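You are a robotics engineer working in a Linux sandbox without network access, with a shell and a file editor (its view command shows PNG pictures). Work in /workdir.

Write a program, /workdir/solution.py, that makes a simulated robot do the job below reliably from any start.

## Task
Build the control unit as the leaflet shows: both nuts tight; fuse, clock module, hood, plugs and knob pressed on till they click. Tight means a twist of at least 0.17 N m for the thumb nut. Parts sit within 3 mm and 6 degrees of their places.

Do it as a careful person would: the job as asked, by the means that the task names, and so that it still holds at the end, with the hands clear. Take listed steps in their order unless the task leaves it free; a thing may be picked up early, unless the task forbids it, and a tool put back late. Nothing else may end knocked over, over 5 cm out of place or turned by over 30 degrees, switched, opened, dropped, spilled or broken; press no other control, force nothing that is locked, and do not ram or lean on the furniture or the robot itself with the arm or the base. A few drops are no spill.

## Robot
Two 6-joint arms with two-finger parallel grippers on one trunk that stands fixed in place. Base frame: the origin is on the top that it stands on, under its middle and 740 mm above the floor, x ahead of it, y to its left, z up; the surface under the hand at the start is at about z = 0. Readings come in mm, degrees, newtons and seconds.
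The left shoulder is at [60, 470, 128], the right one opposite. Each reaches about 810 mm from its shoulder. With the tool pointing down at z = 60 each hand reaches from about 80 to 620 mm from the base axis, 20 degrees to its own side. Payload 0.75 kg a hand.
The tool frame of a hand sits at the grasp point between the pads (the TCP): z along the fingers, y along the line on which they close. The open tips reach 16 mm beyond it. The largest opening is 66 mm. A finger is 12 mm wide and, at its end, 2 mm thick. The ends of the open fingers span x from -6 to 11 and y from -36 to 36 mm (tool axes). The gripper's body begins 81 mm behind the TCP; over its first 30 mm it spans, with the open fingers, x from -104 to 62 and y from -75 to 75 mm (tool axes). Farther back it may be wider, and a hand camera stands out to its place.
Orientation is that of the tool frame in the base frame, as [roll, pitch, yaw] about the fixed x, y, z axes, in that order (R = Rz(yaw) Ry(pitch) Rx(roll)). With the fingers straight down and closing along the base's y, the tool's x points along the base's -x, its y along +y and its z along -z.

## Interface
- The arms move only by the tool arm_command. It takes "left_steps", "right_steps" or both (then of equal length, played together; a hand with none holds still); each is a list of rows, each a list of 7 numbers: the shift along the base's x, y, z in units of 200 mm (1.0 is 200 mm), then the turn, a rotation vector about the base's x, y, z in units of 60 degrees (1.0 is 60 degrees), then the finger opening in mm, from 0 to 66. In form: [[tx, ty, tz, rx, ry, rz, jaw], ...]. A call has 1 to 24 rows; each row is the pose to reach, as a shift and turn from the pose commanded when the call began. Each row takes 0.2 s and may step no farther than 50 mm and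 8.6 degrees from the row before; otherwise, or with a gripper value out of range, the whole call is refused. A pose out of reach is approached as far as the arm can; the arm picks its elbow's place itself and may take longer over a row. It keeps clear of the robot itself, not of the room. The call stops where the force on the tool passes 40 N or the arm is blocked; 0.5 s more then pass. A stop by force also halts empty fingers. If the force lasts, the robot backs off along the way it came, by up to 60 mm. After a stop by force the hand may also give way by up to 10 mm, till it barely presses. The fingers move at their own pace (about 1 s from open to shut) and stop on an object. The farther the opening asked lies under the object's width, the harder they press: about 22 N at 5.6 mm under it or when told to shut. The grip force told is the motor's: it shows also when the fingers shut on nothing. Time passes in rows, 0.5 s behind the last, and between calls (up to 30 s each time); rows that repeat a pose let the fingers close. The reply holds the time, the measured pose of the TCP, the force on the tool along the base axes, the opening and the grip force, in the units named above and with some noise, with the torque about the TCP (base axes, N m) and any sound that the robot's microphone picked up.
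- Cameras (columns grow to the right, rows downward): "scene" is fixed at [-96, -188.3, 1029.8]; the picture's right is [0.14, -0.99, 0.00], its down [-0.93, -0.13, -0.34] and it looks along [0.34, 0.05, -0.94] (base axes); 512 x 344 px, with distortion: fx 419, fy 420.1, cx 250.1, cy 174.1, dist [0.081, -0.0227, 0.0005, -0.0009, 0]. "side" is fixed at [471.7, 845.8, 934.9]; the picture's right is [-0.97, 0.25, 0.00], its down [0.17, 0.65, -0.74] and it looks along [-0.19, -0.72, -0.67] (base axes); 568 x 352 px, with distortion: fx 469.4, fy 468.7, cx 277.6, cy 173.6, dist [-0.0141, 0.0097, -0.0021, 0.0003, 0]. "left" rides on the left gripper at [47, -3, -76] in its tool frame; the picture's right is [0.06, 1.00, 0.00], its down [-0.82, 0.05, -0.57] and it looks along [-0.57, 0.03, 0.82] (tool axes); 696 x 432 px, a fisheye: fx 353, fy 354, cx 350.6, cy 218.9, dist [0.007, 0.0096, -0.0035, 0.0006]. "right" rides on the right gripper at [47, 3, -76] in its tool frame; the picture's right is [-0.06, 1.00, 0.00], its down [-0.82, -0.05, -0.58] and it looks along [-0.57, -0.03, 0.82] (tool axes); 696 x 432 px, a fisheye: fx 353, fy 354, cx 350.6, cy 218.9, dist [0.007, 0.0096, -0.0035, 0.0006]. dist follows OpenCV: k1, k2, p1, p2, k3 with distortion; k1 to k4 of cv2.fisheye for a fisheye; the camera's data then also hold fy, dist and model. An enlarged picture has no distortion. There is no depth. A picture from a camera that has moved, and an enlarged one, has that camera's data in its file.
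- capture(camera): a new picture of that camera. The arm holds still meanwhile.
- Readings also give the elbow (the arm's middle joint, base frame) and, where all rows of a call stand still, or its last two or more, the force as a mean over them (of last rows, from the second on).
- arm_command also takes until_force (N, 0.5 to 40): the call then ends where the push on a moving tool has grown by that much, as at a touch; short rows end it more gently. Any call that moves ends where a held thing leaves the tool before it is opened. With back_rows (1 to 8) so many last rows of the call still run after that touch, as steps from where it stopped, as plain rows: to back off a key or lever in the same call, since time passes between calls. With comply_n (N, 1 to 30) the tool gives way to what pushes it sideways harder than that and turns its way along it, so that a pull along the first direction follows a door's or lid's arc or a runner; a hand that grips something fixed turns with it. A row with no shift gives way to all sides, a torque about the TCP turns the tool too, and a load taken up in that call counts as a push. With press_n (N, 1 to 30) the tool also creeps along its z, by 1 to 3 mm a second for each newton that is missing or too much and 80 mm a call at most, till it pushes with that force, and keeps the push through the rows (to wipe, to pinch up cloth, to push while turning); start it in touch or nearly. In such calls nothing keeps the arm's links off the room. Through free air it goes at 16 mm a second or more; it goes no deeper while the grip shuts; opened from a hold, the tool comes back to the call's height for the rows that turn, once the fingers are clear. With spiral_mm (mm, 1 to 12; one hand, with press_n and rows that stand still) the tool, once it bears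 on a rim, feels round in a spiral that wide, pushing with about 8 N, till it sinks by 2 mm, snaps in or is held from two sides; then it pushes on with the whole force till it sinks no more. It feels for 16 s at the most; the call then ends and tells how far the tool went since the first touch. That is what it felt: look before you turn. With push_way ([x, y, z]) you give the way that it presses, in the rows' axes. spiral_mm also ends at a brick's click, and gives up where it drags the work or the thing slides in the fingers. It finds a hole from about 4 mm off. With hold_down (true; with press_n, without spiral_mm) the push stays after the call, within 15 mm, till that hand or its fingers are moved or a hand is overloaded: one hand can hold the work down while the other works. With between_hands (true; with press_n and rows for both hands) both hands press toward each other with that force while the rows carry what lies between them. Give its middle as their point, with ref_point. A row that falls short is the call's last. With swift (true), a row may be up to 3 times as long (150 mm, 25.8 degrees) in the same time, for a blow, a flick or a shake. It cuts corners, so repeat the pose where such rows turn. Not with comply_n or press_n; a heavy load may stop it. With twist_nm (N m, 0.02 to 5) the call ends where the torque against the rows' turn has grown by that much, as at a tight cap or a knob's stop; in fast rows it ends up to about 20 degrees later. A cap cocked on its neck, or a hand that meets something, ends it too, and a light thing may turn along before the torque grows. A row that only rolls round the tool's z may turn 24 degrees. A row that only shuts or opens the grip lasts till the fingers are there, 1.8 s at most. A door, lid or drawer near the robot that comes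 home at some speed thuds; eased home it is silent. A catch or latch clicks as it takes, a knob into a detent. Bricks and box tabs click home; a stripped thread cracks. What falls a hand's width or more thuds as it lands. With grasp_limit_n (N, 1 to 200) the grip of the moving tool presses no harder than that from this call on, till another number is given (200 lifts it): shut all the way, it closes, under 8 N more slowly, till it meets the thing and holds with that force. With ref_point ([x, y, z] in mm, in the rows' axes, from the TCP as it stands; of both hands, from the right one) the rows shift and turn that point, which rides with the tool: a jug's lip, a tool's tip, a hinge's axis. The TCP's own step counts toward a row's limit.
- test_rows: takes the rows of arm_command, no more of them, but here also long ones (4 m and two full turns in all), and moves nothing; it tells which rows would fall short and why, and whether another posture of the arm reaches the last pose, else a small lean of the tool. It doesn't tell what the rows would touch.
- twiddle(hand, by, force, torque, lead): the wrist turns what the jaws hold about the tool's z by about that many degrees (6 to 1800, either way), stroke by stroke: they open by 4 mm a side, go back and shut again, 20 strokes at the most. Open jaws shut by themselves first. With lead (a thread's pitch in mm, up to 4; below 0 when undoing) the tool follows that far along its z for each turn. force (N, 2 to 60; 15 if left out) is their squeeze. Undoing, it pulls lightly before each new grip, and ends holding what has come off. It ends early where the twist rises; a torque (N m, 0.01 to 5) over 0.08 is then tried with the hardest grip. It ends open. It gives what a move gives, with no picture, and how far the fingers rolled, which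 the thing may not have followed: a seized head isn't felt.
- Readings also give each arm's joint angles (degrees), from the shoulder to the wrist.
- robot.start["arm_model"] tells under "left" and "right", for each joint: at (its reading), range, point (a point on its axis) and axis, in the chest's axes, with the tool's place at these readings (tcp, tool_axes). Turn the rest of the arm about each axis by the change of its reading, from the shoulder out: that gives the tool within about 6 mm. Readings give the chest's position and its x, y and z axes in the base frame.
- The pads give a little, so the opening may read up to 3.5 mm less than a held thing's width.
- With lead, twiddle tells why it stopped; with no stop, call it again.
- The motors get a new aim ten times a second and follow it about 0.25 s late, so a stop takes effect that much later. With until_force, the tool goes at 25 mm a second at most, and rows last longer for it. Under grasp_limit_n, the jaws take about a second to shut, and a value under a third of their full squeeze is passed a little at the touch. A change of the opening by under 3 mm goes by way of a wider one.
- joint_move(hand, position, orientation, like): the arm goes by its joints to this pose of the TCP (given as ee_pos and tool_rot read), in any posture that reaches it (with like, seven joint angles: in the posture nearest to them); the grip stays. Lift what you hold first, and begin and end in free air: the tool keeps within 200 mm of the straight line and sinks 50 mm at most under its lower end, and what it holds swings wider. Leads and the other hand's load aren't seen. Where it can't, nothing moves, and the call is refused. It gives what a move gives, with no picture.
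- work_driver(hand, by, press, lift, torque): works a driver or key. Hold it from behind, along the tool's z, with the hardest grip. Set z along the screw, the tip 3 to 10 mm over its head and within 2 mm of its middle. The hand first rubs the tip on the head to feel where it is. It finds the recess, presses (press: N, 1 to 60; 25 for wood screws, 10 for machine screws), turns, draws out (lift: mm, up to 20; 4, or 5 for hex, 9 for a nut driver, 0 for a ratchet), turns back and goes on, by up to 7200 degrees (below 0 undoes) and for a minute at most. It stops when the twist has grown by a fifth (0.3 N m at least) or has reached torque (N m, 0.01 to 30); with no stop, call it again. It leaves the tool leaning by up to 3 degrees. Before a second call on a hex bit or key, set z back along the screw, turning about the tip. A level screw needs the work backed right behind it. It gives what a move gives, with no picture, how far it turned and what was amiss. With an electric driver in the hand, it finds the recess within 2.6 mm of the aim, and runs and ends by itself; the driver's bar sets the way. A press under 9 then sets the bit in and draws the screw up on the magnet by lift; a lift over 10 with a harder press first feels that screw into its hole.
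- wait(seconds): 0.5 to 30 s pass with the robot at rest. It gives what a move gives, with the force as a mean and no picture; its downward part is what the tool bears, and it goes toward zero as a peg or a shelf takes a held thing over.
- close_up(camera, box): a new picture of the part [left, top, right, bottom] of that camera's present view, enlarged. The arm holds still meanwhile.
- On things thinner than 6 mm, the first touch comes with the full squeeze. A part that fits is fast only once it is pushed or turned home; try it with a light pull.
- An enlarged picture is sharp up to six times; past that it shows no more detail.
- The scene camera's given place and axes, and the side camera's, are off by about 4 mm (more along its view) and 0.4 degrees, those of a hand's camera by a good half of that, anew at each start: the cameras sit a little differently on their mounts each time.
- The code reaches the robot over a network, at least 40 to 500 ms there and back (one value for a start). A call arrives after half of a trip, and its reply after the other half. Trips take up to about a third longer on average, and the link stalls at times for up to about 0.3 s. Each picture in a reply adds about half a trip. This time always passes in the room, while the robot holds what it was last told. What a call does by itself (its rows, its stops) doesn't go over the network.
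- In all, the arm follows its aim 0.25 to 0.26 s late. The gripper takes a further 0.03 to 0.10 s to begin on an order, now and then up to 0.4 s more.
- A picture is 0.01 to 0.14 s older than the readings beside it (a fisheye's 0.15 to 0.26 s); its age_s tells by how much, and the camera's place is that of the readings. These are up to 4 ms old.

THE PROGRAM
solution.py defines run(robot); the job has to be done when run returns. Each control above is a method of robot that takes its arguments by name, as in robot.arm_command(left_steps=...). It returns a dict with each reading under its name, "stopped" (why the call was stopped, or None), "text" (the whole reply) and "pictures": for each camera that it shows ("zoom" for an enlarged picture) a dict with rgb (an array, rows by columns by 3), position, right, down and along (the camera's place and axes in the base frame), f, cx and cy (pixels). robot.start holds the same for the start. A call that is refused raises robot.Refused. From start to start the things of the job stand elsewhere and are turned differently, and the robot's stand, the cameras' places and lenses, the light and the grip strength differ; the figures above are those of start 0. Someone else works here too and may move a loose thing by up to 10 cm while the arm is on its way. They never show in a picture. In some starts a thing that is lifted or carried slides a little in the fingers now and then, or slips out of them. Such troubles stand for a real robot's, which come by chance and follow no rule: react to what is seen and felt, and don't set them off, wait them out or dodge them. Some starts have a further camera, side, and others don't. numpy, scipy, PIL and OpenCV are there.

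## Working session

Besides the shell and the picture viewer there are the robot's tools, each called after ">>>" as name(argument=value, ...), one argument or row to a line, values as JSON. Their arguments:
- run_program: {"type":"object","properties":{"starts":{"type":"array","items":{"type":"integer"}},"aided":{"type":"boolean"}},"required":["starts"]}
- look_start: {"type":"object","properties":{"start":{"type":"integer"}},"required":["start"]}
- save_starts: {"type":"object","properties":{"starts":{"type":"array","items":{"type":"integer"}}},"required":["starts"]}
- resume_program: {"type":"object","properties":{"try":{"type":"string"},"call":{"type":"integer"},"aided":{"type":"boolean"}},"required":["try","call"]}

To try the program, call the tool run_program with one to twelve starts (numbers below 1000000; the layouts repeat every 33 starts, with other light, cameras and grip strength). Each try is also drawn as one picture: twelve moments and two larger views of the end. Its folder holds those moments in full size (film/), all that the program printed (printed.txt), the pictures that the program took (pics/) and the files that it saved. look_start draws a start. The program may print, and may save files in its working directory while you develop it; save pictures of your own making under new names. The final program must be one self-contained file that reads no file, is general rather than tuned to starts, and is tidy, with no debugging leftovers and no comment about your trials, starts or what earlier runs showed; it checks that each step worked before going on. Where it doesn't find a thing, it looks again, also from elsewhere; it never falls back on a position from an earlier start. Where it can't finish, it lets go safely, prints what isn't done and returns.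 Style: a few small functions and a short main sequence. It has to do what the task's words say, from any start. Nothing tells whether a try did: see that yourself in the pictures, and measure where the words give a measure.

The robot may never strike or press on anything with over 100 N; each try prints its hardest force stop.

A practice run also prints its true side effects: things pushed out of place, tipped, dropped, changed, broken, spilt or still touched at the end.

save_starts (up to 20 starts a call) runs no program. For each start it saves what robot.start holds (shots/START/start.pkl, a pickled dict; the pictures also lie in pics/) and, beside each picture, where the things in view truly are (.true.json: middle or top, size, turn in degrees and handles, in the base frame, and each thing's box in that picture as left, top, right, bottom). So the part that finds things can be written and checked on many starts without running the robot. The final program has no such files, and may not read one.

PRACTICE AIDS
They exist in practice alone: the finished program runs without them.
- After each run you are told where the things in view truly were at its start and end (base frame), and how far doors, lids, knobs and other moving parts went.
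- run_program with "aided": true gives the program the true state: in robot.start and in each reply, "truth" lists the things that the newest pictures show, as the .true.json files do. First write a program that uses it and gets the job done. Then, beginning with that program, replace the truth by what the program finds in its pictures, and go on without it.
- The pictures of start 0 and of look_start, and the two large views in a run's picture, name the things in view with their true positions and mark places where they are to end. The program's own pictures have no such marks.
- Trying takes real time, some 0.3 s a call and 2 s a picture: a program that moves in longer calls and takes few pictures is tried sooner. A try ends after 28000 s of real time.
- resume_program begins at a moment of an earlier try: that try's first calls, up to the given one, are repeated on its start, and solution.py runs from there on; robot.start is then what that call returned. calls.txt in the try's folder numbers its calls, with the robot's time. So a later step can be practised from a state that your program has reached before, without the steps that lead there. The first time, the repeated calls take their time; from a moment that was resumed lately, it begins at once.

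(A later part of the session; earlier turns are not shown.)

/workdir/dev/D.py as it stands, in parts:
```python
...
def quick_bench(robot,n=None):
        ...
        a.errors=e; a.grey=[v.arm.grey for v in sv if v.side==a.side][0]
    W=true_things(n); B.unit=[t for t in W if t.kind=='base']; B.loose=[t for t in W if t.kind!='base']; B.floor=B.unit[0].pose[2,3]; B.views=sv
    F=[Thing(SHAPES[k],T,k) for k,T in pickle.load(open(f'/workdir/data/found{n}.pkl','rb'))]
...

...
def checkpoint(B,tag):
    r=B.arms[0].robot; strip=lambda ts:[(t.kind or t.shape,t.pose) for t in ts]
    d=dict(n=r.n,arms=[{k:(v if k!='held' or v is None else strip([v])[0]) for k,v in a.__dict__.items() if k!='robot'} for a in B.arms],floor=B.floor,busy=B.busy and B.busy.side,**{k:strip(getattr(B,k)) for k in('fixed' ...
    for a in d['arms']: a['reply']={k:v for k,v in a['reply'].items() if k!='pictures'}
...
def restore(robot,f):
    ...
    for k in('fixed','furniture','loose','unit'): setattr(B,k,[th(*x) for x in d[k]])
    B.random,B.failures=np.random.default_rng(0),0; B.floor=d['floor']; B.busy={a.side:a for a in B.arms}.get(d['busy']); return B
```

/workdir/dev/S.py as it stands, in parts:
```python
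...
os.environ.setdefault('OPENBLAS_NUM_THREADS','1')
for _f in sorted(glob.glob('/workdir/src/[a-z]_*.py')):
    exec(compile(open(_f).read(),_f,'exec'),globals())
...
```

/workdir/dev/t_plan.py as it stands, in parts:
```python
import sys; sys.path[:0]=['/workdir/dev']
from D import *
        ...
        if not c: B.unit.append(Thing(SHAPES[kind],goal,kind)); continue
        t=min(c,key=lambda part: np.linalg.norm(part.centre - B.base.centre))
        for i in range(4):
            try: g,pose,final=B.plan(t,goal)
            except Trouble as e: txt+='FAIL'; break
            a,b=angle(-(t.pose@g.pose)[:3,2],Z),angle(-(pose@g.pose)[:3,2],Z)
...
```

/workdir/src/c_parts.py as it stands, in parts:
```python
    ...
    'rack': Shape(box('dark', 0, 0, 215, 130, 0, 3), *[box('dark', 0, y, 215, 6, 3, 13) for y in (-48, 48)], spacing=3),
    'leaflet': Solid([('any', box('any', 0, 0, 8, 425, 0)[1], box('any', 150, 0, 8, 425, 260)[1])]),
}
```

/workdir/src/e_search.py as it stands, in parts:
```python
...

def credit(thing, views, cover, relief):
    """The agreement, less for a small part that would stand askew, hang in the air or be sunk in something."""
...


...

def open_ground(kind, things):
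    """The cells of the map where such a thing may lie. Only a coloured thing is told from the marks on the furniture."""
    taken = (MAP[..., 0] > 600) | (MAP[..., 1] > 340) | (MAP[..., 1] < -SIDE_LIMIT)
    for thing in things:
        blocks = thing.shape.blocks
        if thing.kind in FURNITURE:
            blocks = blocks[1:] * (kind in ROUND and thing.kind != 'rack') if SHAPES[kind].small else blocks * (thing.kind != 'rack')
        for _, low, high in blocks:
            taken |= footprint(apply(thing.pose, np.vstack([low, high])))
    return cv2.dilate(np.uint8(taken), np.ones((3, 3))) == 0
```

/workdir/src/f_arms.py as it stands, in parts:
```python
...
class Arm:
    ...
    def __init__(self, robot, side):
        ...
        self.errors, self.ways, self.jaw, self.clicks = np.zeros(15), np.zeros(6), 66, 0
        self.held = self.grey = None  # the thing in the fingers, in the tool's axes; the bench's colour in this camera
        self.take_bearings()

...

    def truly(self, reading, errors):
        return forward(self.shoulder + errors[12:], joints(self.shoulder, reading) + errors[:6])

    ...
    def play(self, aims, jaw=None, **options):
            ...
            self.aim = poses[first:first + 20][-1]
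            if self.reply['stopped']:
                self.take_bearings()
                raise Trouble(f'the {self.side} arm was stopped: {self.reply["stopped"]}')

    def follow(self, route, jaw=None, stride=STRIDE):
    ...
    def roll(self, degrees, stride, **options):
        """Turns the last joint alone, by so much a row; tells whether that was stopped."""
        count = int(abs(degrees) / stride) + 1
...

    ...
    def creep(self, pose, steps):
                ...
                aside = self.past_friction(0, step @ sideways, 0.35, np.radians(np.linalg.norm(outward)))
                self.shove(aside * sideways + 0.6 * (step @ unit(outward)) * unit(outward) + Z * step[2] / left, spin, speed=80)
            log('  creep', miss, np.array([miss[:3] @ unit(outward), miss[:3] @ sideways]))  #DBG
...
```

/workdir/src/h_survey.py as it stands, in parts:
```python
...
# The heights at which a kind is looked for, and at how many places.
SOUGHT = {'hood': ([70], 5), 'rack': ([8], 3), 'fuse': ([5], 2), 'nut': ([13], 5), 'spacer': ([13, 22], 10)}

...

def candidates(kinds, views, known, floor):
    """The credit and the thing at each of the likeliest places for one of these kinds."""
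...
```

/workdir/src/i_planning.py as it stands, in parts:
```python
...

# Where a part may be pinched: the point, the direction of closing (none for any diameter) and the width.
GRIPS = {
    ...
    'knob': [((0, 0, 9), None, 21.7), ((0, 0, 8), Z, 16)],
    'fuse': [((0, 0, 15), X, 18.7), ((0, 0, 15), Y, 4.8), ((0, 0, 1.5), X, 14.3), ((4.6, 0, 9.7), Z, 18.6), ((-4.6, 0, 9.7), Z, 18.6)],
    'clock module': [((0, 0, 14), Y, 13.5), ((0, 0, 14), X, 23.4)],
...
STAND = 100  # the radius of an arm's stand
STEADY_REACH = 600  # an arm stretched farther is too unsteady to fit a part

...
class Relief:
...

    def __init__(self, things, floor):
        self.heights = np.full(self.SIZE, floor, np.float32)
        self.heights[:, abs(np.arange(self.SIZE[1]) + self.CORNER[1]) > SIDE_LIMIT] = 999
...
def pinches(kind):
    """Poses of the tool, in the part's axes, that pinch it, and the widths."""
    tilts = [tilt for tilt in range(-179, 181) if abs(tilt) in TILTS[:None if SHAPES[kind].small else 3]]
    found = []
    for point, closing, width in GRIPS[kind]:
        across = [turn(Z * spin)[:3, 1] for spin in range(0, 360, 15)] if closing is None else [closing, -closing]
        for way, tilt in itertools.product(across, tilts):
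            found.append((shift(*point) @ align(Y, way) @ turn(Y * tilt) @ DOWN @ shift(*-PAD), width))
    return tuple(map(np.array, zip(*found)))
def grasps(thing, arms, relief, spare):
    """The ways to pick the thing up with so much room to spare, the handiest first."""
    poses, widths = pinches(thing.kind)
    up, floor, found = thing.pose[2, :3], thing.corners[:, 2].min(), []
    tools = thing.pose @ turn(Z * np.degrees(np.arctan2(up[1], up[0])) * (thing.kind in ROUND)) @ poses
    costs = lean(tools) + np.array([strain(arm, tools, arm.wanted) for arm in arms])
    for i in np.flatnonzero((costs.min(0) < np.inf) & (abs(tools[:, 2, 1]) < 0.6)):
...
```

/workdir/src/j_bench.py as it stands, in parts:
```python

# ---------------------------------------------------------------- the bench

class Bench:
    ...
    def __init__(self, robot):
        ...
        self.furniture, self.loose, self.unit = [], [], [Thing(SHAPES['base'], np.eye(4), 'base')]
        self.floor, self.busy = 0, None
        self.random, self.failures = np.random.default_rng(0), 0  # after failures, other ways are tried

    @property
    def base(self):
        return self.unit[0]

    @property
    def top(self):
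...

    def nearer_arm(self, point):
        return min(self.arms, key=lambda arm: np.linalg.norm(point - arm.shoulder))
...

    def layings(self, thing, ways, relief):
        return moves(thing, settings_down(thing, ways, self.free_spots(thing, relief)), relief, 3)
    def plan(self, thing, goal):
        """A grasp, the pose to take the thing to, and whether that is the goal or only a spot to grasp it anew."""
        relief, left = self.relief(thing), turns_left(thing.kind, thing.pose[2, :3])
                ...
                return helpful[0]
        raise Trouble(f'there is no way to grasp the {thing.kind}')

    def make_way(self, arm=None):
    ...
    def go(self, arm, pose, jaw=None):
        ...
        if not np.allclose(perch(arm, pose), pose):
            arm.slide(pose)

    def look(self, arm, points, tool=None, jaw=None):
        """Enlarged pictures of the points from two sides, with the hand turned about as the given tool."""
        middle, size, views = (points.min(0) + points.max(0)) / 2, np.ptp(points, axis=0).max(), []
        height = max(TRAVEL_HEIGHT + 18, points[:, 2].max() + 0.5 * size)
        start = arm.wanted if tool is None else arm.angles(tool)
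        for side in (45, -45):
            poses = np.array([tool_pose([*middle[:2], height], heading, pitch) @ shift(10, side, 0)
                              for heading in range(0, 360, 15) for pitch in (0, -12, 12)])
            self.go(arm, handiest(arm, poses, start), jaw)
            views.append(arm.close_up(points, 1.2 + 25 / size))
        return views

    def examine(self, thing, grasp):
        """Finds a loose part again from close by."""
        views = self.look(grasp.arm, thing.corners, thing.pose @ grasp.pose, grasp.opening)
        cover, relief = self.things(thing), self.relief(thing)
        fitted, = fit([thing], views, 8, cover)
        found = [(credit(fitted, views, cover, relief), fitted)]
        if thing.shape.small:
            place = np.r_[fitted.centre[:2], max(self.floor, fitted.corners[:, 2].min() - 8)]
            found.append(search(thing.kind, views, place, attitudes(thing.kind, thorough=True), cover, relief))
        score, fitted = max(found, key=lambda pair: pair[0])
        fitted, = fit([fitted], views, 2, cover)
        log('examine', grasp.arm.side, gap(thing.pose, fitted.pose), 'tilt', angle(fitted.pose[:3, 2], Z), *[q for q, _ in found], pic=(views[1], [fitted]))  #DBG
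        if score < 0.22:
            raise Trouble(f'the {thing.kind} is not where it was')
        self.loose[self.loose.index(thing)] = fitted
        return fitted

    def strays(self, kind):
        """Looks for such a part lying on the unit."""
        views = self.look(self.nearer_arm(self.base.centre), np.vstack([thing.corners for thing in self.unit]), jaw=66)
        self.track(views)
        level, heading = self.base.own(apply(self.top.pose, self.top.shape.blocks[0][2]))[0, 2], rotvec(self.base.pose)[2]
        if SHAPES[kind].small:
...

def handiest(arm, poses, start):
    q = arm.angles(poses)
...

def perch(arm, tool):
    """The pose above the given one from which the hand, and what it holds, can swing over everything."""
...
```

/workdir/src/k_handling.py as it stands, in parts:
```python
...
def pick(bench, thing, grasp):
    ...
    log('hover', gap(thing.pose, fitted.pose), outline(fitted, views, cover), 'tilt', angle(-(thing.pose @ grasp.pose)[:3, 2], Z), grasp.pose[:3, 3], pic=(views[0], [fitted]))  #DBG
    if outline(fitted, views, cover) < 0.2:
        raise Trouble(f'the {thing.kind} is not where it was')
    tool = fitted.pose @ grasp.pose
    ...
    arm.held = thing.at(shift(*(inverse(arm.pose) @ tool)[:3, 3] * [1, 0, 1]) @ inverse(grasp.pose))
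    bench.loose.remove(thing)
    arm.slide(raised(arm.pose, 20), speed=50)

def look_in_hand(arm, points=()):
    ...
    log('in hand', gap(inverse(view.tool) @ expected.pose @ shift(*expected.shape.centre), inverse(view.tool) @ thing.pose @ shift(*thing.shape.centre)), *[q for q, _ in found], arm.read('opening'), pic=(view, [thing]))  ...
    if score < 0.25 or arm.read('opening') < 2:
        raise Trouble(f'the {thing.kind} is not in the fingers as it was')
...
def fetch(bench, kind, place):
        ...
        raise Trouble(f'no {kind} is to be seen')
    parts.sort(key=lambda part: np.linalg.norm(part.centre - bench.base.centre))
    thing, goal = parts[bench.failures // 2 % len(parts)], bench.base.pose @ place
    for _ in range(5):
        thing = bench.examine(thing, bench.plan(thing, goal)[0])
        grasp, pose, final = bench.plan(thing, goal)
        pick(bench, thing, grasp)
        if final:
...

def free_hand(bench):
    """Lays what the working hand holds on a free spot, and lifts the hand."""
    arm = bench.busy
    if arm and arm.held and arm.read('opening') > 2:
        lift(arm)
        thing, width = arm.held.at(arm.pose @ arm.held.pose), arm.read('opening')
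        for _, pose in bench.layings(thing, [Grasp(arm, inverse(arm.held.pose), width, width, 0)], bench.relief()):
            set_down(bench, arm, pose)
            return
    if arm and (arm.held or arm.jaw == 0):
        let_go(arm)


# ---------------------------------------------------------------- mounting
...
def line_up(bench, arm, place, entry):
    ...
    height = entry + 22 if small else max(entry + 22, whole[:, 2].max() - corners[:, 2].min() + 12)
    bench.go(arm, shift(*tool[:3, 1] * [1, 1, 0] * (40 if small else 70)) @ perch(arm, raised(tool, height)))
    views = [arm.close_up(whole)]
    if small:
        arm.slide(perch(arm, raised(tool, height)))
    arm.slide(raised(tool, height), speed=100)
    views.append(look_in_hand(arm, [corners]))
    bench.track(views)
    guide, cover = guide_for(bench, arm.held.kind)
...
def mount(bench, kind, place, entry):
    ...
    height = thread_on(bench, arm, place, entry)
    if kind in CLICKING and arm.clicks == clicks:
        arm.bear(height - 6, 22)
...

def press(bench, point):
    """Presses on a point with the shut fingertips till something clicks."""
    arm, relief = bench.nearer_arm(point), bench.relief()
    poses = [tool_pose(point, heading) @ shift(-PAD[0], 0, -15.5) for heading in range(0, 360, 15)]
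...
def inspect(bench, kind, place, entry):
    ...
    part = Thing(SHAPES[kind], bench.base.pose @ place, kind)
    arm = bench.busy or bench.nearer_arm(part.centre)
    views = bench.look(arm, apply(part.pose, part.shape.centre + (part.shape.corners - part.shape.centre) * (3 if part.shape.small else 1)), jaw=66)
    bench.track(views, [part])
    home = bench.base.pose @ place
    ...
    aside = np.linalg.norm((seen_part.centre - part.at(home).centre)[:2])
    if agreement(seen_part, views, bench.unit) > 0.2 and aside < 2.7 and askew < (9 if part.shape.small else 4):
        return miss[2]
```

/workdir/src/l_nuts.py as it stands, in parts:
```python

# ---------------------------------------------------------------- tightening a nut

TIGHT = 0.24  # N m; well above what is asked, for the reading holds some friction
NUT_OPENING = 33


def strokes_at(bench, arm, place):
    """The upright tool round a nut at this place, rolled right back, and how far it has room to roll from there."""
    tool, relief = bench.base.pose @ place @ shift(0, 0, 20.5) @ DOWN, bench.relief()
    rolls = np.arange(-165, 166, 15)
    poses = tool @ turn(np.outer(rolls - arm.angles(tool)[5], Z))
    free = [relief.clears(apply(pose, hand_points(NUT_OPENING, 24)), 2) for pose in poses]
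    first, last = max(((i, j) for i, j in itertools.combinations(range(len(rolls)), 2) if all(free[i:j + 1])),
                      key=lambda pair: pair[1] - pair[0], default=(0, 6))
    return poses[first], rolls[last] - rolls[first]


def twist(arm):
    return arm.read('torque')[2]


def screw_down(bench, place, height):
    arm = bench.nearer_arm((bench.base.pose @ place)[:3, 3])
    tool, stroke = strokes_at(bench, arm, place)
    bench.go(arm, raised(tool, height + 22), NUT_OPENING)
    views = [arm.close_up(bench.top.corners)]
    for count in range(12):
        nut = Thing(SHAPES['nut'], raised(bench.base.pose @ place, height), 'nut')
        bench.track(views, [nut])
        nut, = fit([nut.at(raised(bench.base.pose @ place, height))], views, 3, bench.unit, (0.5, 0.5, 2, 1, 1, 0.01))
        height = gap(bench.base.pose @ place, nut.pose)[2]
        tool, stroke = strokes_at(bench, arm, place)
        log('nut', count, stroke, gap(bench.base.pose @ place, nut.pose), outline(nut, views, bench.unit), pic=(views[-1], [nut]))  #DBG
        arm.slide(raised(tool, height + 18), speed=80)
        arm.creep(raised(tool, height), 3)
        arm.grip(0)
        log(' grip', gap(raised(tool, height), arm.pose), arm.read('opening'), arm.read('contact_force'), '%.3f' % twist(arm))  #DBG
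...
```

View /workdir/pics/m1.png

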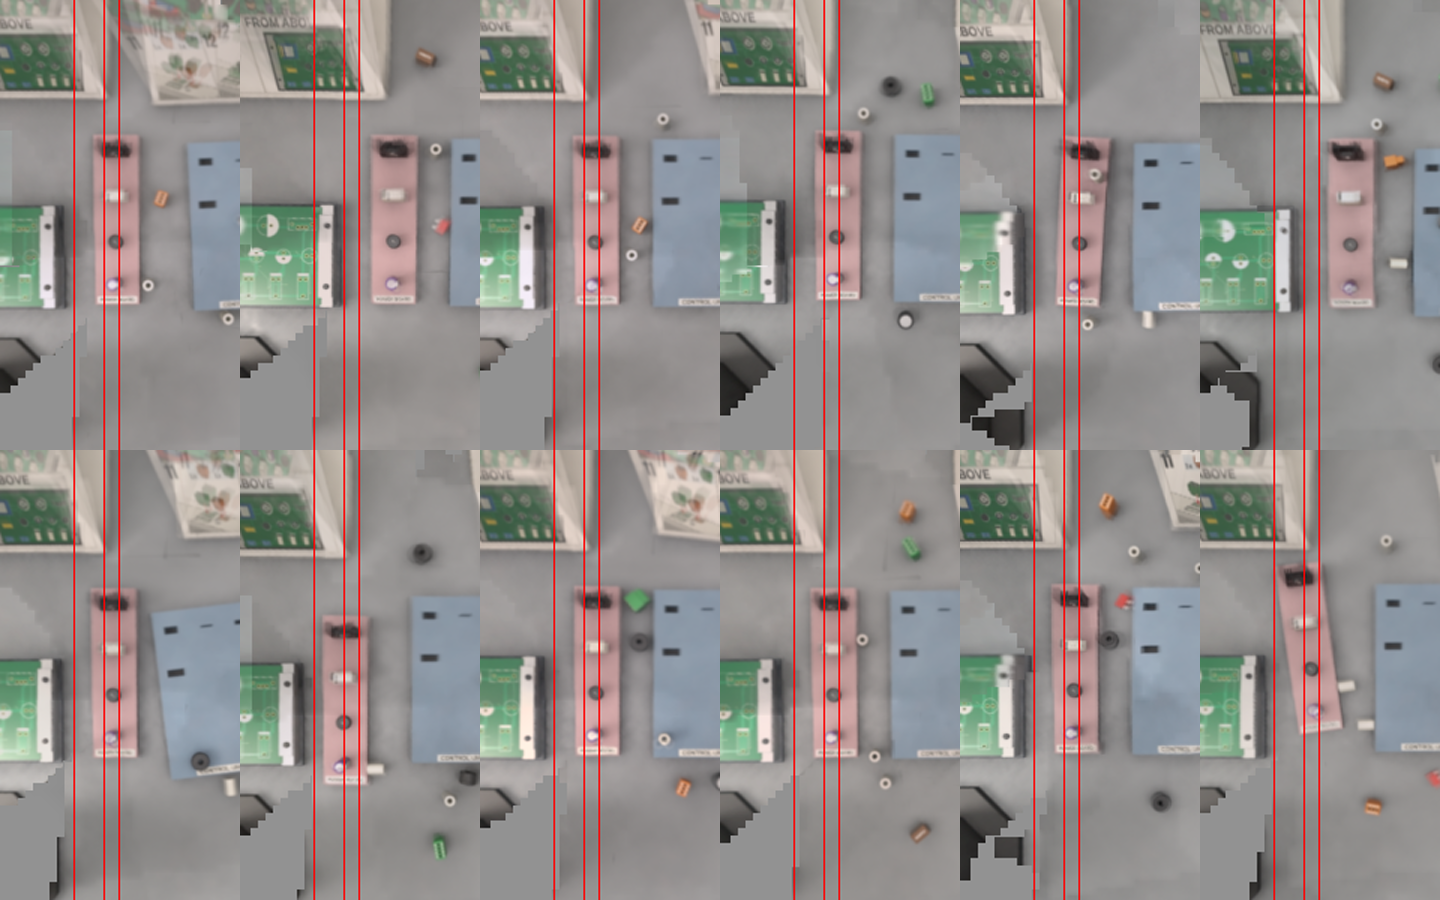

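```bash
cd /workdir && cat > /tmp/w/e4.py <<'E'
import sys; sys.path[:0]=['/workdir/dev']
from ed import *
S='/workdir/src/'
E_,F,H,P,J,K,M=[S+n for n in('e_search.py','f_arms.py','h_survey.py','i_planning.py','j_bench.py','k_handling.py','m_main.py')]
# search
sub(E_,'''def credit(thing, views, cover, relief):''','''def settled(thing, relief):
    """A small part that nearly lies on a face, or nearly rests on what is under it, brought to do so."""
    if not thing.shape.small:
        return thing
    down = thing.pose[:3, :3] @ np.where(abs(thing.pose[2, :3]) < 0.16, 0, thing.pose[2, :3])
    thing = thing.at(shift(*thing.centre) @ align(down, Z) @ shift(*-thing.centre) @ thing.pose)
    clearance = thing.corners[:, 2] - relief.heights[relief.cells(thing.corners)]
    least = clearance[clearance > -5].min(initial=99)
    return thing.at(raised(thing.pose, -0.75 * least * (least < 5)))


def credit(thing, views, cover, relief):''')
between(E_,"def open_ground(","",'''def open_ground(kind, things):
    """The cells of the map where such a thing may lie. Only a coloured part is told from what stands on the foam."""
    taken = (MAP[..., 0] > 600) | (MAP[..., 1] > 340) | (MAP[..., 1] < (-560 if SHAPES[kind].small else -SIDE_LIMIT))
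    for thing in things:
        blocks = thing.shape.blocks
        if thing.kind in FURNITURE:
            blocks = blocks[1:] * (kind in ROUND and thing.kind == 'foam') if SHAPES[kind].small else blocks * (thing.kind != 'rack')
        for _, low, high in blocks:
            taken |= footprint(apply(thing.pose, np.vstack([low, high])))
    return cv2.dilate(np.uint8(taken), np.ones((3, 3))) == 0
''')
# survey
sub(H,"'nut': ([13], 5), 'spacer': ([13, 22], 10)}","'nut': ([13], 8), 'spacer': ([13, 22], 12)}")
between(H,"def candidates(","",'''def candidates(kinds, views, known, level):
    """The credit and the thing at each of the likeliest places for one of these kinds."""
    relief, tall = Relief(known), [thing for thing in known if thing.shape.size[2] > 75]
    furniture = Relief([thing for thing in known if thing.kind in FURNITURE])
    surface = MAP + Z * np.minimum(furniture.heights[furniture.cells(MAP.reshape(-1, 3))], 14).reshape(*MAP.shape[:2], 1)
    for sought in set(kinds) - {'knob'} | ({'nut', 'spacer'} if 'knob' in kinds else set()):
        heights, count = SOUGHT.get(sought, ([13], 2))
        maps = [from_above(views, (surface if SHAPES[sought].small else MAP + Z * level) + Z * height, tall) for height in heights]
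        for place, heading in patches(sought, maps, open_ground(sought, known))[:count]:
            near = best_views(views, place + Z * (level + heights[0]))
            for kind in set(kinds) & {sought, 'knob' * (sought in ROUND)} if len(near) > 1 else []:
                score, thing = search(kind, near, place + Z * level, attitudes(kind, heading), known, relief)
                yield score, settled(thing, relief)


def take_stock(views, wanted, known, doubted=(), level=0):
    """Finds things of the wanted kinds among the known ones: the large one by one, then the small, the surest first."""
    def near(thing, others):
        return sum(np.linalg.norm(thing.centre - other.centre) < 12 for other in others)

    found, wanted = [], list(wanted)
    for kinds in [[kind] for kind in wanted if not SHAPES[kind].small] + [[kind for kind in wanted if SHAPES[kind].small]]:
        rated = [pair for pair in candidates(kinds, views, known + found, level) if pair[0] > 0.15]
        for score, thing in sorted(rated, key=lambda pair: -pair[0] / (1 + near(pair[1], [t for t in doubted if t.kind == pair[1].kind]))):
            thing.dbg = (score, not near(thing, known + found) and thing.kind in wanted); take_stock.__dict__.setdefault('found', []).append((score, thing))  #DBG
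            if thing.kind in wanted and not near(thing, known + found):
                found.append(thing)
                wanted.remove(thing.kind)
    return found
''')
# planning
sub(P,"""    def __init__(self, things, floor):
        self.heights = np.full(self.SIZE, floor, np.float32)""","""    def __init__(self, things):
        self.heights = np.zeros(self.SIZE, np.float32)""")
sub(P,"STEADY_REACH = 600  # an arm stretched farther is too unsteady to fit a part","PICKING_REACH, FITTING_REACH = 650, 600  # farther out an arm is too unsteady")
sub(P,"# Where a part may be pinched: the point, the direction of closing (none for any diameter) and the width.",
 "# Where a part may be pinched: the point, the direction of closing (none for any diameter) and the width; the two best first.")
sub(P,'''    """Poses of the tool, in the part's axes, that pinch it, and the widths."""''','''    """Poses of the tool, in the part's axes, that pinch it, with the widths and the costs."""''')
sub(P,"for point, closing, width in GRIPS[kind]:","for rank, (point, closing, width) in enumerate(GRIPS[kind]):")
sub(P,"@ DOWN @ shift(*-PAD), width))","@ DOWN @ shift(*-PAD), width, 3 * (rank > 1 or kind == 'hood' and rank > 0)))")
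sub(P,"    poses, widths = pinches(thing.kind)\n","    poses, widths, costs = pinches(thing.kind)\n")
sub(P,"    costs = lean(tools) + np.array(","    costs = costs + lean(tools) + np.array(")
sub(P,"((0, 0, 1.5), X, 14.3)","((0, 0, 1), X, 14.3)")
# bench
sub(J,"""        self.floor, self.busy = 0, None
""","""        self.doubted, self.busy = [], None  # things that a close look did not bear out; the arm last at work
""")
between(J,"    def nearer_arm(","    def layings(",'''    def arms_for(self, point, reach=0):
        """The nearer arm, and the other too if it is within that reach."""
        arms = sorted(self.arms, key=lambda arm: arm.reach(point))
        return arms[:1 + (arms[1].reach(point) < reach)]

    def things(self, but=None):
        return [thing for thing in self.fixed + self.furniture + self.loose + self.unit if thing is not but]

    def relief(self, but=None):
        return Relief(self.things(but))

    def survey(self, parts, place):
        """Looks over the whole bench for the furniture, the unit and these parts; the first may be at its place by now."""
        self.make_way()
        views = survey(self.arms, self.random.uniform(-20, 20, 3) * [1, 1, 0.5] * (self.failures > 1))
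        if self.arms[0].grey is None:
            self.fixed += leaflets(calibrate(self.arms, views))
            for arm in self.arms:
                arm.grey = bench_grey([view for view in views if view.arm is arm])
        dump_views(views)  #DBG
        self.furniture = take_stock(views, ['tray', 'foam'], self.fixed)
        self.furniture += [Thing(SHAPES['jig'], shift(285, thing.pose[1, 3], 0)) for thing in self.furniture if thing.kind == 'foam']
        self.find_unit(views, [self.top] + [Thing(SHAPES[kind], self.base.pose @ place, kind) for kind in parts[:1] if not SHAPES[kind].small])
        found = take_stock(views, sorted(parts, key=lambda kind: kind != 'hood') + ['rack'], self.fixed + self.furniture + self.unit, self.doubted)
        self.furniture += [thing for thing in found if thing.kind == 'rack']
        self.loose = [thing for thing in found if thing.kind != 'rack']
        log('survey', *['%s:%.2f' % (t.kind[:4], t.dbg[0]) for t in self.furniture + self.loose if t.kind])  #DBG

    def find_unit(self, views, tops):
        """Finds the unit by one of the things that may be uppermost on it."""
        for top in tops:
            for seen_top in take_stock(views, [top.kind], self.fixed + self.furniture, level=top.pose[2, 3]):
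                if abs(seen_top.pose[2, 3] - top.pose[2, 3]) < 4:
                    pose = seen_top.pose @ inverse(top.pose) @ self.base.pose
                    self.unit = carried(self.unit, self.base.pose, shift(*seen_top.pose[:2, 3], 0) @ align(X, pose[:3, 0] * [1, 1, 0]))
                    return
        if not self.base.pose[:2, 3].any():
            raise Trouble('the base is not to be seen')

    def track(self, views, part=None):
        """Finds the unit anew in close views, for it slides on the bench. The part may be on it."""
        guesses = [self.unit + [part]] * bool(part) + [self.unit] * (not part or not part.shape.small)
        offsets, found = [(0, 0), *itertools.product((-6, 6), repeat=2), (12, 0), (-12, 0), (0, 12), (0, -12)], []
        for (x, y), guess in itertools.product(offsets, guesses):
            things = carried(guess, np.eye(4), shift(x, y, 0))
            large = things[:1] + [thing for thing in things[1:] if not thing.shape.small][-1:]
            others = [thing for thing in things if thing not in large]
            fitted = fit(large, views, 5, others, spread=(3, 3, 0.7, 0.2, 0.2, 3))
            found.append((outline(fitted[-1], views, [*others, *fitted]), fitted[0].pose))
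            if found[-1][0] > 0.5:
                break
        score, pose = max(found, key=lambda pair: pair[0])
        log('track', gap(self.base.pose, pose), *[q for q, _ in found], pic=(views[-1], [*views[-1].cover[1:], *carried(guesses[0], self.base.pose, pose)]))  #DBG
        if score < 0.39:
            raise Trouble('the unit is not where it was')
        self.unit = carried(self.unit, self.base.pose, pose)

    def free_spots(self, thing, relief, count=5):
        """Open places that both arms reach, apart from each other."""
        grid = np.stack(np.meshgrid(np.arange(100, 420, 10), np.arange(-200, 120, 10), [0.0]), -1).reshape(-1, 3)
        clear = cv2.distanceTransform(np.uint8(relief.heights < 1), cv2.DIST_L2, 5)[relief.cells(grid)] - thing.shape.radius
        reach = np.max([arm.reach(grid) for arm in self.arms], axis=0)
        worth = np.where(clear > 8, np.minimum(clear, 45) - np.maximum(reach - 490, 0) / 4, -np.inf)
        spots = []
        while len(spots) < count and worth.max() > -np.inf:
            spots.append(grid[worth.argmax()])
            worth[np.linalg.norm(grid - spots[-1], axis=1) < 50] = -np.inf
        return spots

    def grasps(self, thing, relief, spare):
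        ways = grasps(thing, self.arms_for(thing.centre, PICKING_REACH if thing.shape.small else 999), relief, spare)
        for grasp in ways:
            grasp.cost += self.random.uniform(0, 2 * self.failures)
        return sorted(ways, key=lambda grasp: grasp.cost)

    def mounting(self, thing, goal, relief, spare):
        options = [(grasp, goal @ spins(thing.kind), grasp.arm.reach(goal[:3, 3]) / 100) for grasp in self.grasps(thing, relief, spare)
                   if grasp.arm in self.arms_for(goal[:3, 3], FITTING_REACH if thing.shape.small else 999)]
        return next(moves(thing, options, relief, min(spare, 1)), None)

''')
sub(J,"""            arm.slide(pose)

    def look""","""            arm.slide(pose, speed=120)

    def look""")
between(J,"    def look(","    def strays(",'''    def look(self, arm, points, tool=None, jaw=None):
        """Enlarged pictures of the points from two sides, with the hand turned about as the given tool."""
        middle, size, views = (points.min(0) + points.max(0)) / 2, np.ptp(points, axis=0).max(), []
        height = max(TRAVEL_HEIGHT + 18, points[:, 2].max() + 0.5 * size)
        start = arm.wanted if tool is None else arm.angles(tool)
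        stations = list(itertools.product(range(0, 360, 15), (0, -12, 12), (10, 90)))
        for side in (45, -45):
            poses = np.array([tool_pose([*middle[:2], height], heading, pitch) @ shift(back, side, 0) for heading, pitch, back in stations])
            self.go(arm, handiest(arm, poses, start, np.array(stations)[:, 2] / 20), jaw)
            views.append(arm.close_up(points, 1.2 + 25 / size))
        return views

    def examine(self, thing, goal):
        """Finds a loose part again from close by, with the hand that is likely to take it."""
        grasp = (self.plan(thing, goal) or [None])[0]
        views = self.look(*([grasp.arm, thing.corners, thing.pose @ grasp.pose, grasp.opening] if grasp else
                            [self.arms_for(thing.centre)[0], thing.corners, None, 66]))
        cover, relief = self.things(thing), self.relief(thing)
        fitted, = fit([thing], views, 8, cover)
        found = [(credit(fitted, views, cover, relief), fitted)]
        if thing.shape.small:
            place = np.r_[fitted.centre[:2], max(0, fitted.corners[:, 2].min() - 8)]
            found.append(search(thing.kind, views, place, attitudes(thing.kind, thorough=True), cover, relief))
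        score, fitted = max(found, key=lambda pair: pair[0])
        fitted, = fit([fitted], views, 2, cover)
        log('examine', views[0].arm.side, gap(thing.pose, fitted.pose), 'tilt', angle(fitted.pose[:3, 2], Z), *[q for q, _ in found], 'o', outline(fitted, views, cover), settled(fitted, relief).centre - fitted.centre, pic=(views[1], [fitted]))  #DBG
        if score < 0.22 or outline(fitted, views, cover) < 0.4:
            self.doubted.append(thing)
            raise Trouble(f'the {thing.kind} is not where it was')
        fitted, = fit([settled(fitted, relief)], views[-1:], 2, cover, (2, 2, 0.1, 0.3, 0.3, 1))
        self.loose[self.loose.index(thing)] = fitted
        return fitted

''')
sub(J,"        raise Trouble(f'there is no way to grasp the {thing.kind}')\n","")
sub(J,'''is the goal or only a spot to grasp it anew."""''','''is the goal or only a spot to grasp it anew; or None."""''')
sub(J,"self.look(self.nearer_arm(self.base.centre),","self.look(self.arms_for(self.base.centre)[0],")
sub(J,"        self.track(views)\n        level","        level")
between(J,"def handiest(","def perch(",'''def handiest(arm, poses, start, costs=0):
    q = arm.angles(poses)
    return poses[np.argmin(costs + lean(poses) + np.maximum(8 - reach_margin(arm, q), 0) + abs(q - start).max(1) / 40)]


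''')
# arms
sub(F,"    def truly(self","""    def reach(self, points):
        return np.linalg.norm((points - self.shoulder)[..., :2], axis=-1)

    def truly(self""")
sub(F,"spin, speed=80)","spin, speed=60)")
sub(F,"""            if self.reply['stopped']:
                break
        self.take_bearings()
        return self.reply['stopped']""","""            if self.reply['stopped'] or options and self.twist > 0.2:
                break
        self.take_bearings()
        return bool(self.reply['stopped']) or self.twist > 0.2""")
sub(F,"    def reach(self","""    @property
    def twist(self):
        return self.read('torque')[2]

    def reach(self""")
sub(F,"tells whether that was stopped.","tells whether that met resistance.")
sub(F,"        self.held = self.grey = None  # the thing in the fingers, in the tool's axes; the bench's colour in this camera",
"""        self.held = self.origin = None  # the thing in the fingers, in the tool's axes, and the pose that it was taken from
        self.grey = None  # the bench's colour in this camera""")
sub(S+'c_parts.py',"    'leaflet':","    'jig': Solid([box('any', 0, 135, 190, 170, 0, 40)]),  # that of another job, beside the foam\n    'leaflet':")
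# handling
sub(K,"""    if outline(fitted, views, cover) < 0.2:
""","""    if outline(fitted, views, cover) < 0.52:
        bench.doubted.append(thing)
""")
sub(K,"    bench.loose.remove(thing)\n","    arm.origin = fitted.pose\n    bench.loose.remove(thing)\n")
sub(K,"if score < 0.25 or arm.read","if score < 0.4 or arm.read")
sub(K,"""    parts.sort(key=lambda part: np.linalg.norm(part.centre - bench.base.centre))
""","")
sub(K,"""        thing = bench.examine(thing, bench.plan(thing, goal)[0])
        grasp, pose, final = bench.plan(thing, goal)
""","""        thing = bench.examine(thing, goal)
        move = bench.plan(thing, goal)
        if not move:
            raise Trouble(f'there is no way to grasp the {kind}')
        grasp, pose, final = move
""")
between(K,"def free_hand(","# ------",'''def free_hand(bench):
    """Lays what the working hand holds on a free spot, or else back where it was."""
    arm = bench.busy
    if arm and arm.held and arm.read('opening') > 2:
        lift(arm)
        thing, width = arm.held.at(arm.pose @ arm.held.pose), arm.read('opening')
        layings = bench.layings(thing, [Grasp(arm, inverse(arm.held.pose), width, width, 0)], bench.relief())
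        set_down(bench, arm, next(layings, (None, arm.origin))[1])
    elif arm and (arm.held or arm.jaw == 0):
        let_go(arm)


''')
sub(K,"""    bench.go(arm, shift(*tool[:3, 1] * [1, 1, 0] * (40 if small else 70)) @ perch(arm, raised(tool, height)))
""","""    aside = tool[:3, 1] * [1, 1, 0] * (40 if small else 45 + 1.2 * arm.held.shape.size[2])
    beside = [perch(arm, shift(*way * aside) @ perch(arm, raised(tool, height))) for way in (1, -1)]
    bench.go(arm, handiest(arm, np.array(beside), arm.angles(tool)))
""")
sub(K,"""    if small:
        arm.slide(perch(arm, raised(tool, height)))
    arm.slide(raised(tool, height), speed=100)
""","""    arm.slide(perch(arm, raised(tool, height)))
    if arm.pose[2, 3] > tool[2, 3] + height + 8:
        arm.slide(raised(tool, height), speed=100)
""")
between(K,"    if kind in CLICKING and arm.clicks == clicks:","def press(",'''    if kind in CLICKING:
        if arm.clicks == clicks:
            arm.bear(height - 6, 22)
        arm.bear(height - 6, 14, 3)
    else:
        arm.bear(height + 0.5, 7, 14)
    log('home', arm.pose[2, 3] - height, arm.read('contact_force'))  #DBG
    if 'board' in kind and arm.pose[2, 3] > height + 8:
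        raise Trouble(f'the {kind} jams')
    let_go(arm)


''')
sub(K,"bench.nearer_arm(point), bench","bench.arms_for(point)[0], bench")
sub(K,"""    arm = bench.busy or bench.nearer_arm(part.centre)
""","""    arm = bench.busy or bench.arms_for(part.centre)[0]
""")
sub(K,"bench.track(views, [part])","bench.track(views, part)")
sub(K,"    if agreement(seen_part, views, bench.unit) > 0.2 and aside","    borne_out = outline(seen_part, views, bench.unit) > 0.4 and agreement(seen_part, views, bench.unit) > 0.18\n    if borne_out and aside")
# main
sub(M,"        if sum(thing.kind","        if bench.failures and sum(thing.kind")
sub(M,"height > (1.5 if kind == 'nut' or kind in CLICKING and bench.clicks == clicks else 3.2):","height > (0.5 if kind == 'nut' else 3.2 if kind not in CLICKING else 5 if bench.clicks > clicks else 1.5):")
sub(M,"bench.survey([step[0] for step in steps])","bench.survey([step[0] for step in steps], shift(*steps[0][1]))")
open(S+'l_nuts.py','w').write('''

# ---------------------------------------------------------------- tightening a nut

TIGHT = 0.3  # N m; well above what is asked, for the reading holds some friction
NUT_OPENING = 33


def stroke_at(bench, arm, pose):
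    """The upright tool round a nut at this pose, rolled right back, and how far it has room to roll from there."""
    tool, relief = shift(*pose[:2, 3], pose[2, 3] + 21) @ DOWN, bench.relief()
    rolls = np.arange(-165, 166, 15)
    poses = tool @ turn(np.outer(rolls - arm.angles(tool)[5], Z))
    free = [relief.clears(apply(pose, hand_points(NUT_OPENING, 24)), 2) for pose in poses]
    first, last = max(((i, j) for i, j in itertools.combinations(range(len(rolls)), 2) if all(free[i:j + 1])),
                      key=lambda pair: pair[1] - pair[0], default=(0, 6))
    return poses[first], rolls[last] - rolls[first]


def turn_nut(arm, stroke, nearly_home):
    """One stroke; tells whether the nut is tight. Near its seat the hand presses down, lest the base turn along."""
    height, start = arm.pose[2, 3], arm.wanted[5]
    if not nearly_home:
        arm.shove(-3 * Z)
        arm.roll(stroke, 20, twist_nm=0.1)
        log(' rolled', arm.wanted[5] - start, arm.pose[2, 3] - height, arm.read('contact_force'), '%.3f' % arm.twist)  #DBG
        return False
    arm.bear(height - 3, 14, 3)
    log(' pressed', arm.pose[2, 3] - height, arm.read('contact_force'), '%.3f' % arm.twist)  #DBG
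    seated = arm.roll(stroke - 15, 5, twist_nm=0.08)
    log(' crept', arm.wanted[5] - start, arm.pose[2, 3] - height, arm.read('contact_force'), '%.3f' % arm.twist)  #DBG
    if seated:
        arm.bear(height - 3.5, 14, 3)
        for _ in range(6):
            arm.roll(3, 1.5)
            log('  tighten', arm.wanted[5] - start, arm.pose[2, 3] - height, arm.read('contact_force'), '%.3f' % arm.twist)  #DBG
            if arm.twist > TIGHT:
                return True
    return False


def screw_down(bench, place, height):
    """Runs a nut down its post from that height and tightens it, finding it anew before each stroke."""
    arm = bench.arms_for((bench.base.pose @ place)[:3, 3])[0]
    nut = Thing(SHAPES['nut'], raised(bench.base.pose @ place, height), 'nut')
    bench.go(arm, raised(stroke_at(bench, arm, nut.pose)[0], 22), NUT_OPENING)
    views = [arm.close_up(bench.top.corners)]
    for _ in range(18):
        bench.track(views, nut)
        nut, = fit([nut.at(raised(bench.base.pose @ place, height))], views, 3, bench.unit, (0.5, 0.5, 2, 1, 1, 0.01))
        if outline(nut, views, bench.unit) < 0.45:
            raise Trouble('the nut is not on its post')
        height = gap(bench.base.pose @ place, nut.pose)[2]
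        tool, stroke = stroke_at(bench, arm, nut.pose)
        log('nut', stroke, gap(bench.base.pose @ place, nut.pose), outline(nut, views, bench.unit), truth(arm), pic=(views[-1], [nut]))  #DBG
        arm.slide(raised(tool, 17), speed=60)
        arm.creep(tool, 3)
        arm.bear(tool[2, 3], 6, 3)
        arm.grip(0)
        log(' grip', gap(tool, arm.pose), arm.read('opening'), arm.read('contact_force'), '%.3f' % arm.twist)  #DBG
        tight = turn_nut(arm, stroke, height < stroke / 330)
        arm.ease()
        arm.grip(NUT_OPENING)
        arm.slide(raised(arm.pose, 30), speed=80)
        if tight:
            return
        views = []
        for share in (0.5, 1):
            arm.roll(share * (arm.angles(tool)[5] - arm.wanted[5]), 23)
            views.append(arm.close_up(apply(nut.pose, nut.shape.corners * 2.5)))
    raise Trouble('the nut does not get tight')
''')
open('/workdir/dev/S.py','a').write('''
_truth=[[]]
_heard=heard
def heard(reply):
    _heard(reply)
    if reply.get('truth'): _truth[0]=reply['truth']
def truth(arm): return ' '.join('%s:%s' % (t['name'][-4:],t['yaw'])+(':%s'%t['centre'][2] if 'nut' in t['name'] else '') for t in _truth[0] if isinstance(t,dict) and t['name'] in ('thumb nut','control unit base'))
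''')
D='/workdir/dev/D.py'
sub(D," B.floor=B.unit[0].pose[2,3];","")
sub(D,"floor=B.floor,","")
sub(D," B.floor=d['floor'];"," B.doubted=[];")
sub(D,"B.loose=[t for t in W if t.kind!='base'];","B.loose=[t for t in W if t.kind!='base']; B.loose=[settled(t,Relief([Thing(SHAPES[k],T,k) for k,T in pickle.load(open(f'/workdir/data/found{n}.pkl','rb')) if k in FURNITURE])) for t in B.loose];")
T='/workdir/dev/t_plan.py'
sub(T,"except Trouble as e","except TypeError as e")
sub(T,"t=min(c,key=lambda part: np.linalg.norm(part.centre - B.base.centre))","t=c[0]")
E
python3 /tmp/w/e4.py && cat dev/t_inv.py && cd /tmp/w && (python3 /workdir/dev/t_plan.py 0 1 2 3 4 5 6 & python3 /workdir/dev/t_plan.py 7 9 10 11 14 16 17; wait)
```

```text
import sys; sys.path[:0]=['/workdir/dev']
from D import *
import S
def cloud(s,sv):
    f=f'/workdir/data/cloud{s}.pkl'
    if os.path.exists(f): return pickle.load(open(f,'rb'))
    found=[features(v,v.mask) for v in sv]; P=[]
    for i,j in itertools.combinations(range(len(sv)),2):
        a,b=matches(found[i],found[j])
        if len(a)<8: continue
        a=a@sv[i].pose[:3,:3].T; b=b@sv[j].pose[:3,:3].T; n=np.cross(a,b); t=sv[j].eye-sv[i].eye
        depth=(np.cross(t,b)*n).sum(1)/(n*n).sum(1); ok=(abs(unit(n)@t)<0.7)&(np.linalg.norm(n,axis=1)>0.15)&(depth>0)
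        P.append((sv[i].eye+depth[:,None]*a)[ok])
    P=np.vstack(P); dump(P,f); return P
WANT=['tray','foam','hood','supply board','logic board','display board','base','rack','fuse','green plug','orange plug','clock module','knob','nut','nut',*['spacer']*4]
for s in map(int,sys.argv[1:]):
    sv=load(f'/workdir/data/survey{s}.pkl'); dress(sv,sv); W=true_things(s); P=cloud(s,sv); t0=time.time()
    B=Bench(FakeRobot(s)); L=list(leaflets(P)); take_stock.found=[]; K=L+take_stock(sv,WANT,B.furniture+L,0); txt=[]
    for t in K:
        if t.kind in('','leaflet'): continue
        m=[w for w in W if w.kind==t.kind]; sc=t.dbg[0]
        if not m: txt.append('%s?%.2f'%(t.kind[:4],sc)); continue
        w=min(m,key=lambda w:np.linalg.norm(w.centre-t.centre)); d=np.linalg.norm(w.centre-t.centre); a=angle(w.pose[:3,2],t.pose[:3,2])
        if t.kind=='spacer': a=min(a,180-a)
        if t.kind not in ROUND: b=angle(w.pose[:3,0],t.pose[:3,0]); a=max(a,b if t.shape.radius>30 else min(b,180-b))
        txt.append('%s%.2f'%(t.kind[:4],sc)+('' if d<3 and a<12 else '[OFF %.0fmm %.0fdeg]'%(d,a)))
    miss=[k for k in set(WANT) if [t.kind for t in K].count(k)<WANT.count(k)]
    rej=max([(round(q,2),t.kind) for q,t in take_stock.found if not t.dbg[1] and all(np.linalg.norm(t.centre-w.centre)>12 for w in W)]+[(0,'')])
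    print(s,'%.0fs'%(time.time()-t0),' '.join(txt),'MISSING'*bool(miss),miss or '','rej',rej,flush=True)
    dump([(t.kind,t.pose) for t in K if t.kind],f'/workdir/data/found{s}.pkl')
0 8s su:r fu:r>l34/54 sp:l sp:l lo:r cl:r11/11 sp:r sp:l di:r nu:l nu:r ho:r gr:r or:l kn:r
7 10s su:r fu:r>r34/54 sp:r25/24 sp:l lo:r cl:r sp:l34/55>r sp:l di:r nu:l>r nu:r32/25 ho:r gr:l12/11 or:l kn:l55/35
1 6s su:r fu:l>r34/54 sp:r sp:r lo:r cl:l11/12 sp:l12/11 sp:r55/34 di:r nu:r nu:l ho:r gr:l or:r kn:r
9 8s su:r fu:l>l44/44 sp:r24/24 sp:l lo:r cl:r sp:r sp:r di:r nu:r nu:l ho:r gr:l>l34/54 or:l11/11 kn:l
2 10s su:r fu:r>r34/54 sp:r sp:l>r lo:r6/12>r cl:r sp:l>r sp:r di:r nu:r nu:r24/24 ho:r gr:r or:l>r kn:r
10 6s su:r fu:l>r44/44 sp:l sp:l12/11 lo:r cl:l sp:l sp:l12/11 di:r nu:l nu:r ho:r gr:l or:l12/11 kn:r
3 6s su:r fu:l44/44 sp:l sp:r11/11 lo:r cl:l sp:l sp:r di:r nu:l nu:r ho:r gr:l or:r kn:l12/11
11 9s su:r fu:l>r54/34 sp:l sp:l>r lo:r9/0 cl:r sp:r sp:r di:r nu:l nu:l35/55>r54/35 ho:r gr:r or:l12/11 kn:r
4 9s su:r fu:r45/45 sp:l sp:l>r lo:r cl:l>l34/55 sp:l54/35 sp:r12/11 di:r nu:l nu:r ho:r gr:r or:r kn:r12/0
14 11s su:r fu:l>r34/55 sp:r sp:l>l54/34 lo:r cl:r sp:l sp:l34/54>r di:r nu:l nu:r ho:r gr:r or:l12/11 kn:r
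5 10s su:r fu:r>r34/55 sp:r sp:r lo:r cl:l>r sp:l34/55>r sp:l11/11 di:r nu:r12/11 nu:r ho:r gr:l>r or:l>r35/54 kn:l11/11
16 10s su:r fu:l20/20>r44/45 sp:l sp:r lo:r cl:r sp:l sp:l>r di:r22/0 nu:r nu:r ho:r gr:r12/11 or:l24/25 kn:r11/11
6 11s su:r18/0 fu:l>r34/54 sp:l sp:l>r lo:r9/0 cl:r sp:l54/35 sp:r di:r nu:l nu:r ho:r12/11 gr:l or:r11/11 kn:r
17 8s su:r fu:r35/54 sp:l11/11 sp:r lo:r cl:l sp:l sp:r di:r nu:l nu:r ho:r gr:l or:r kn:r
```

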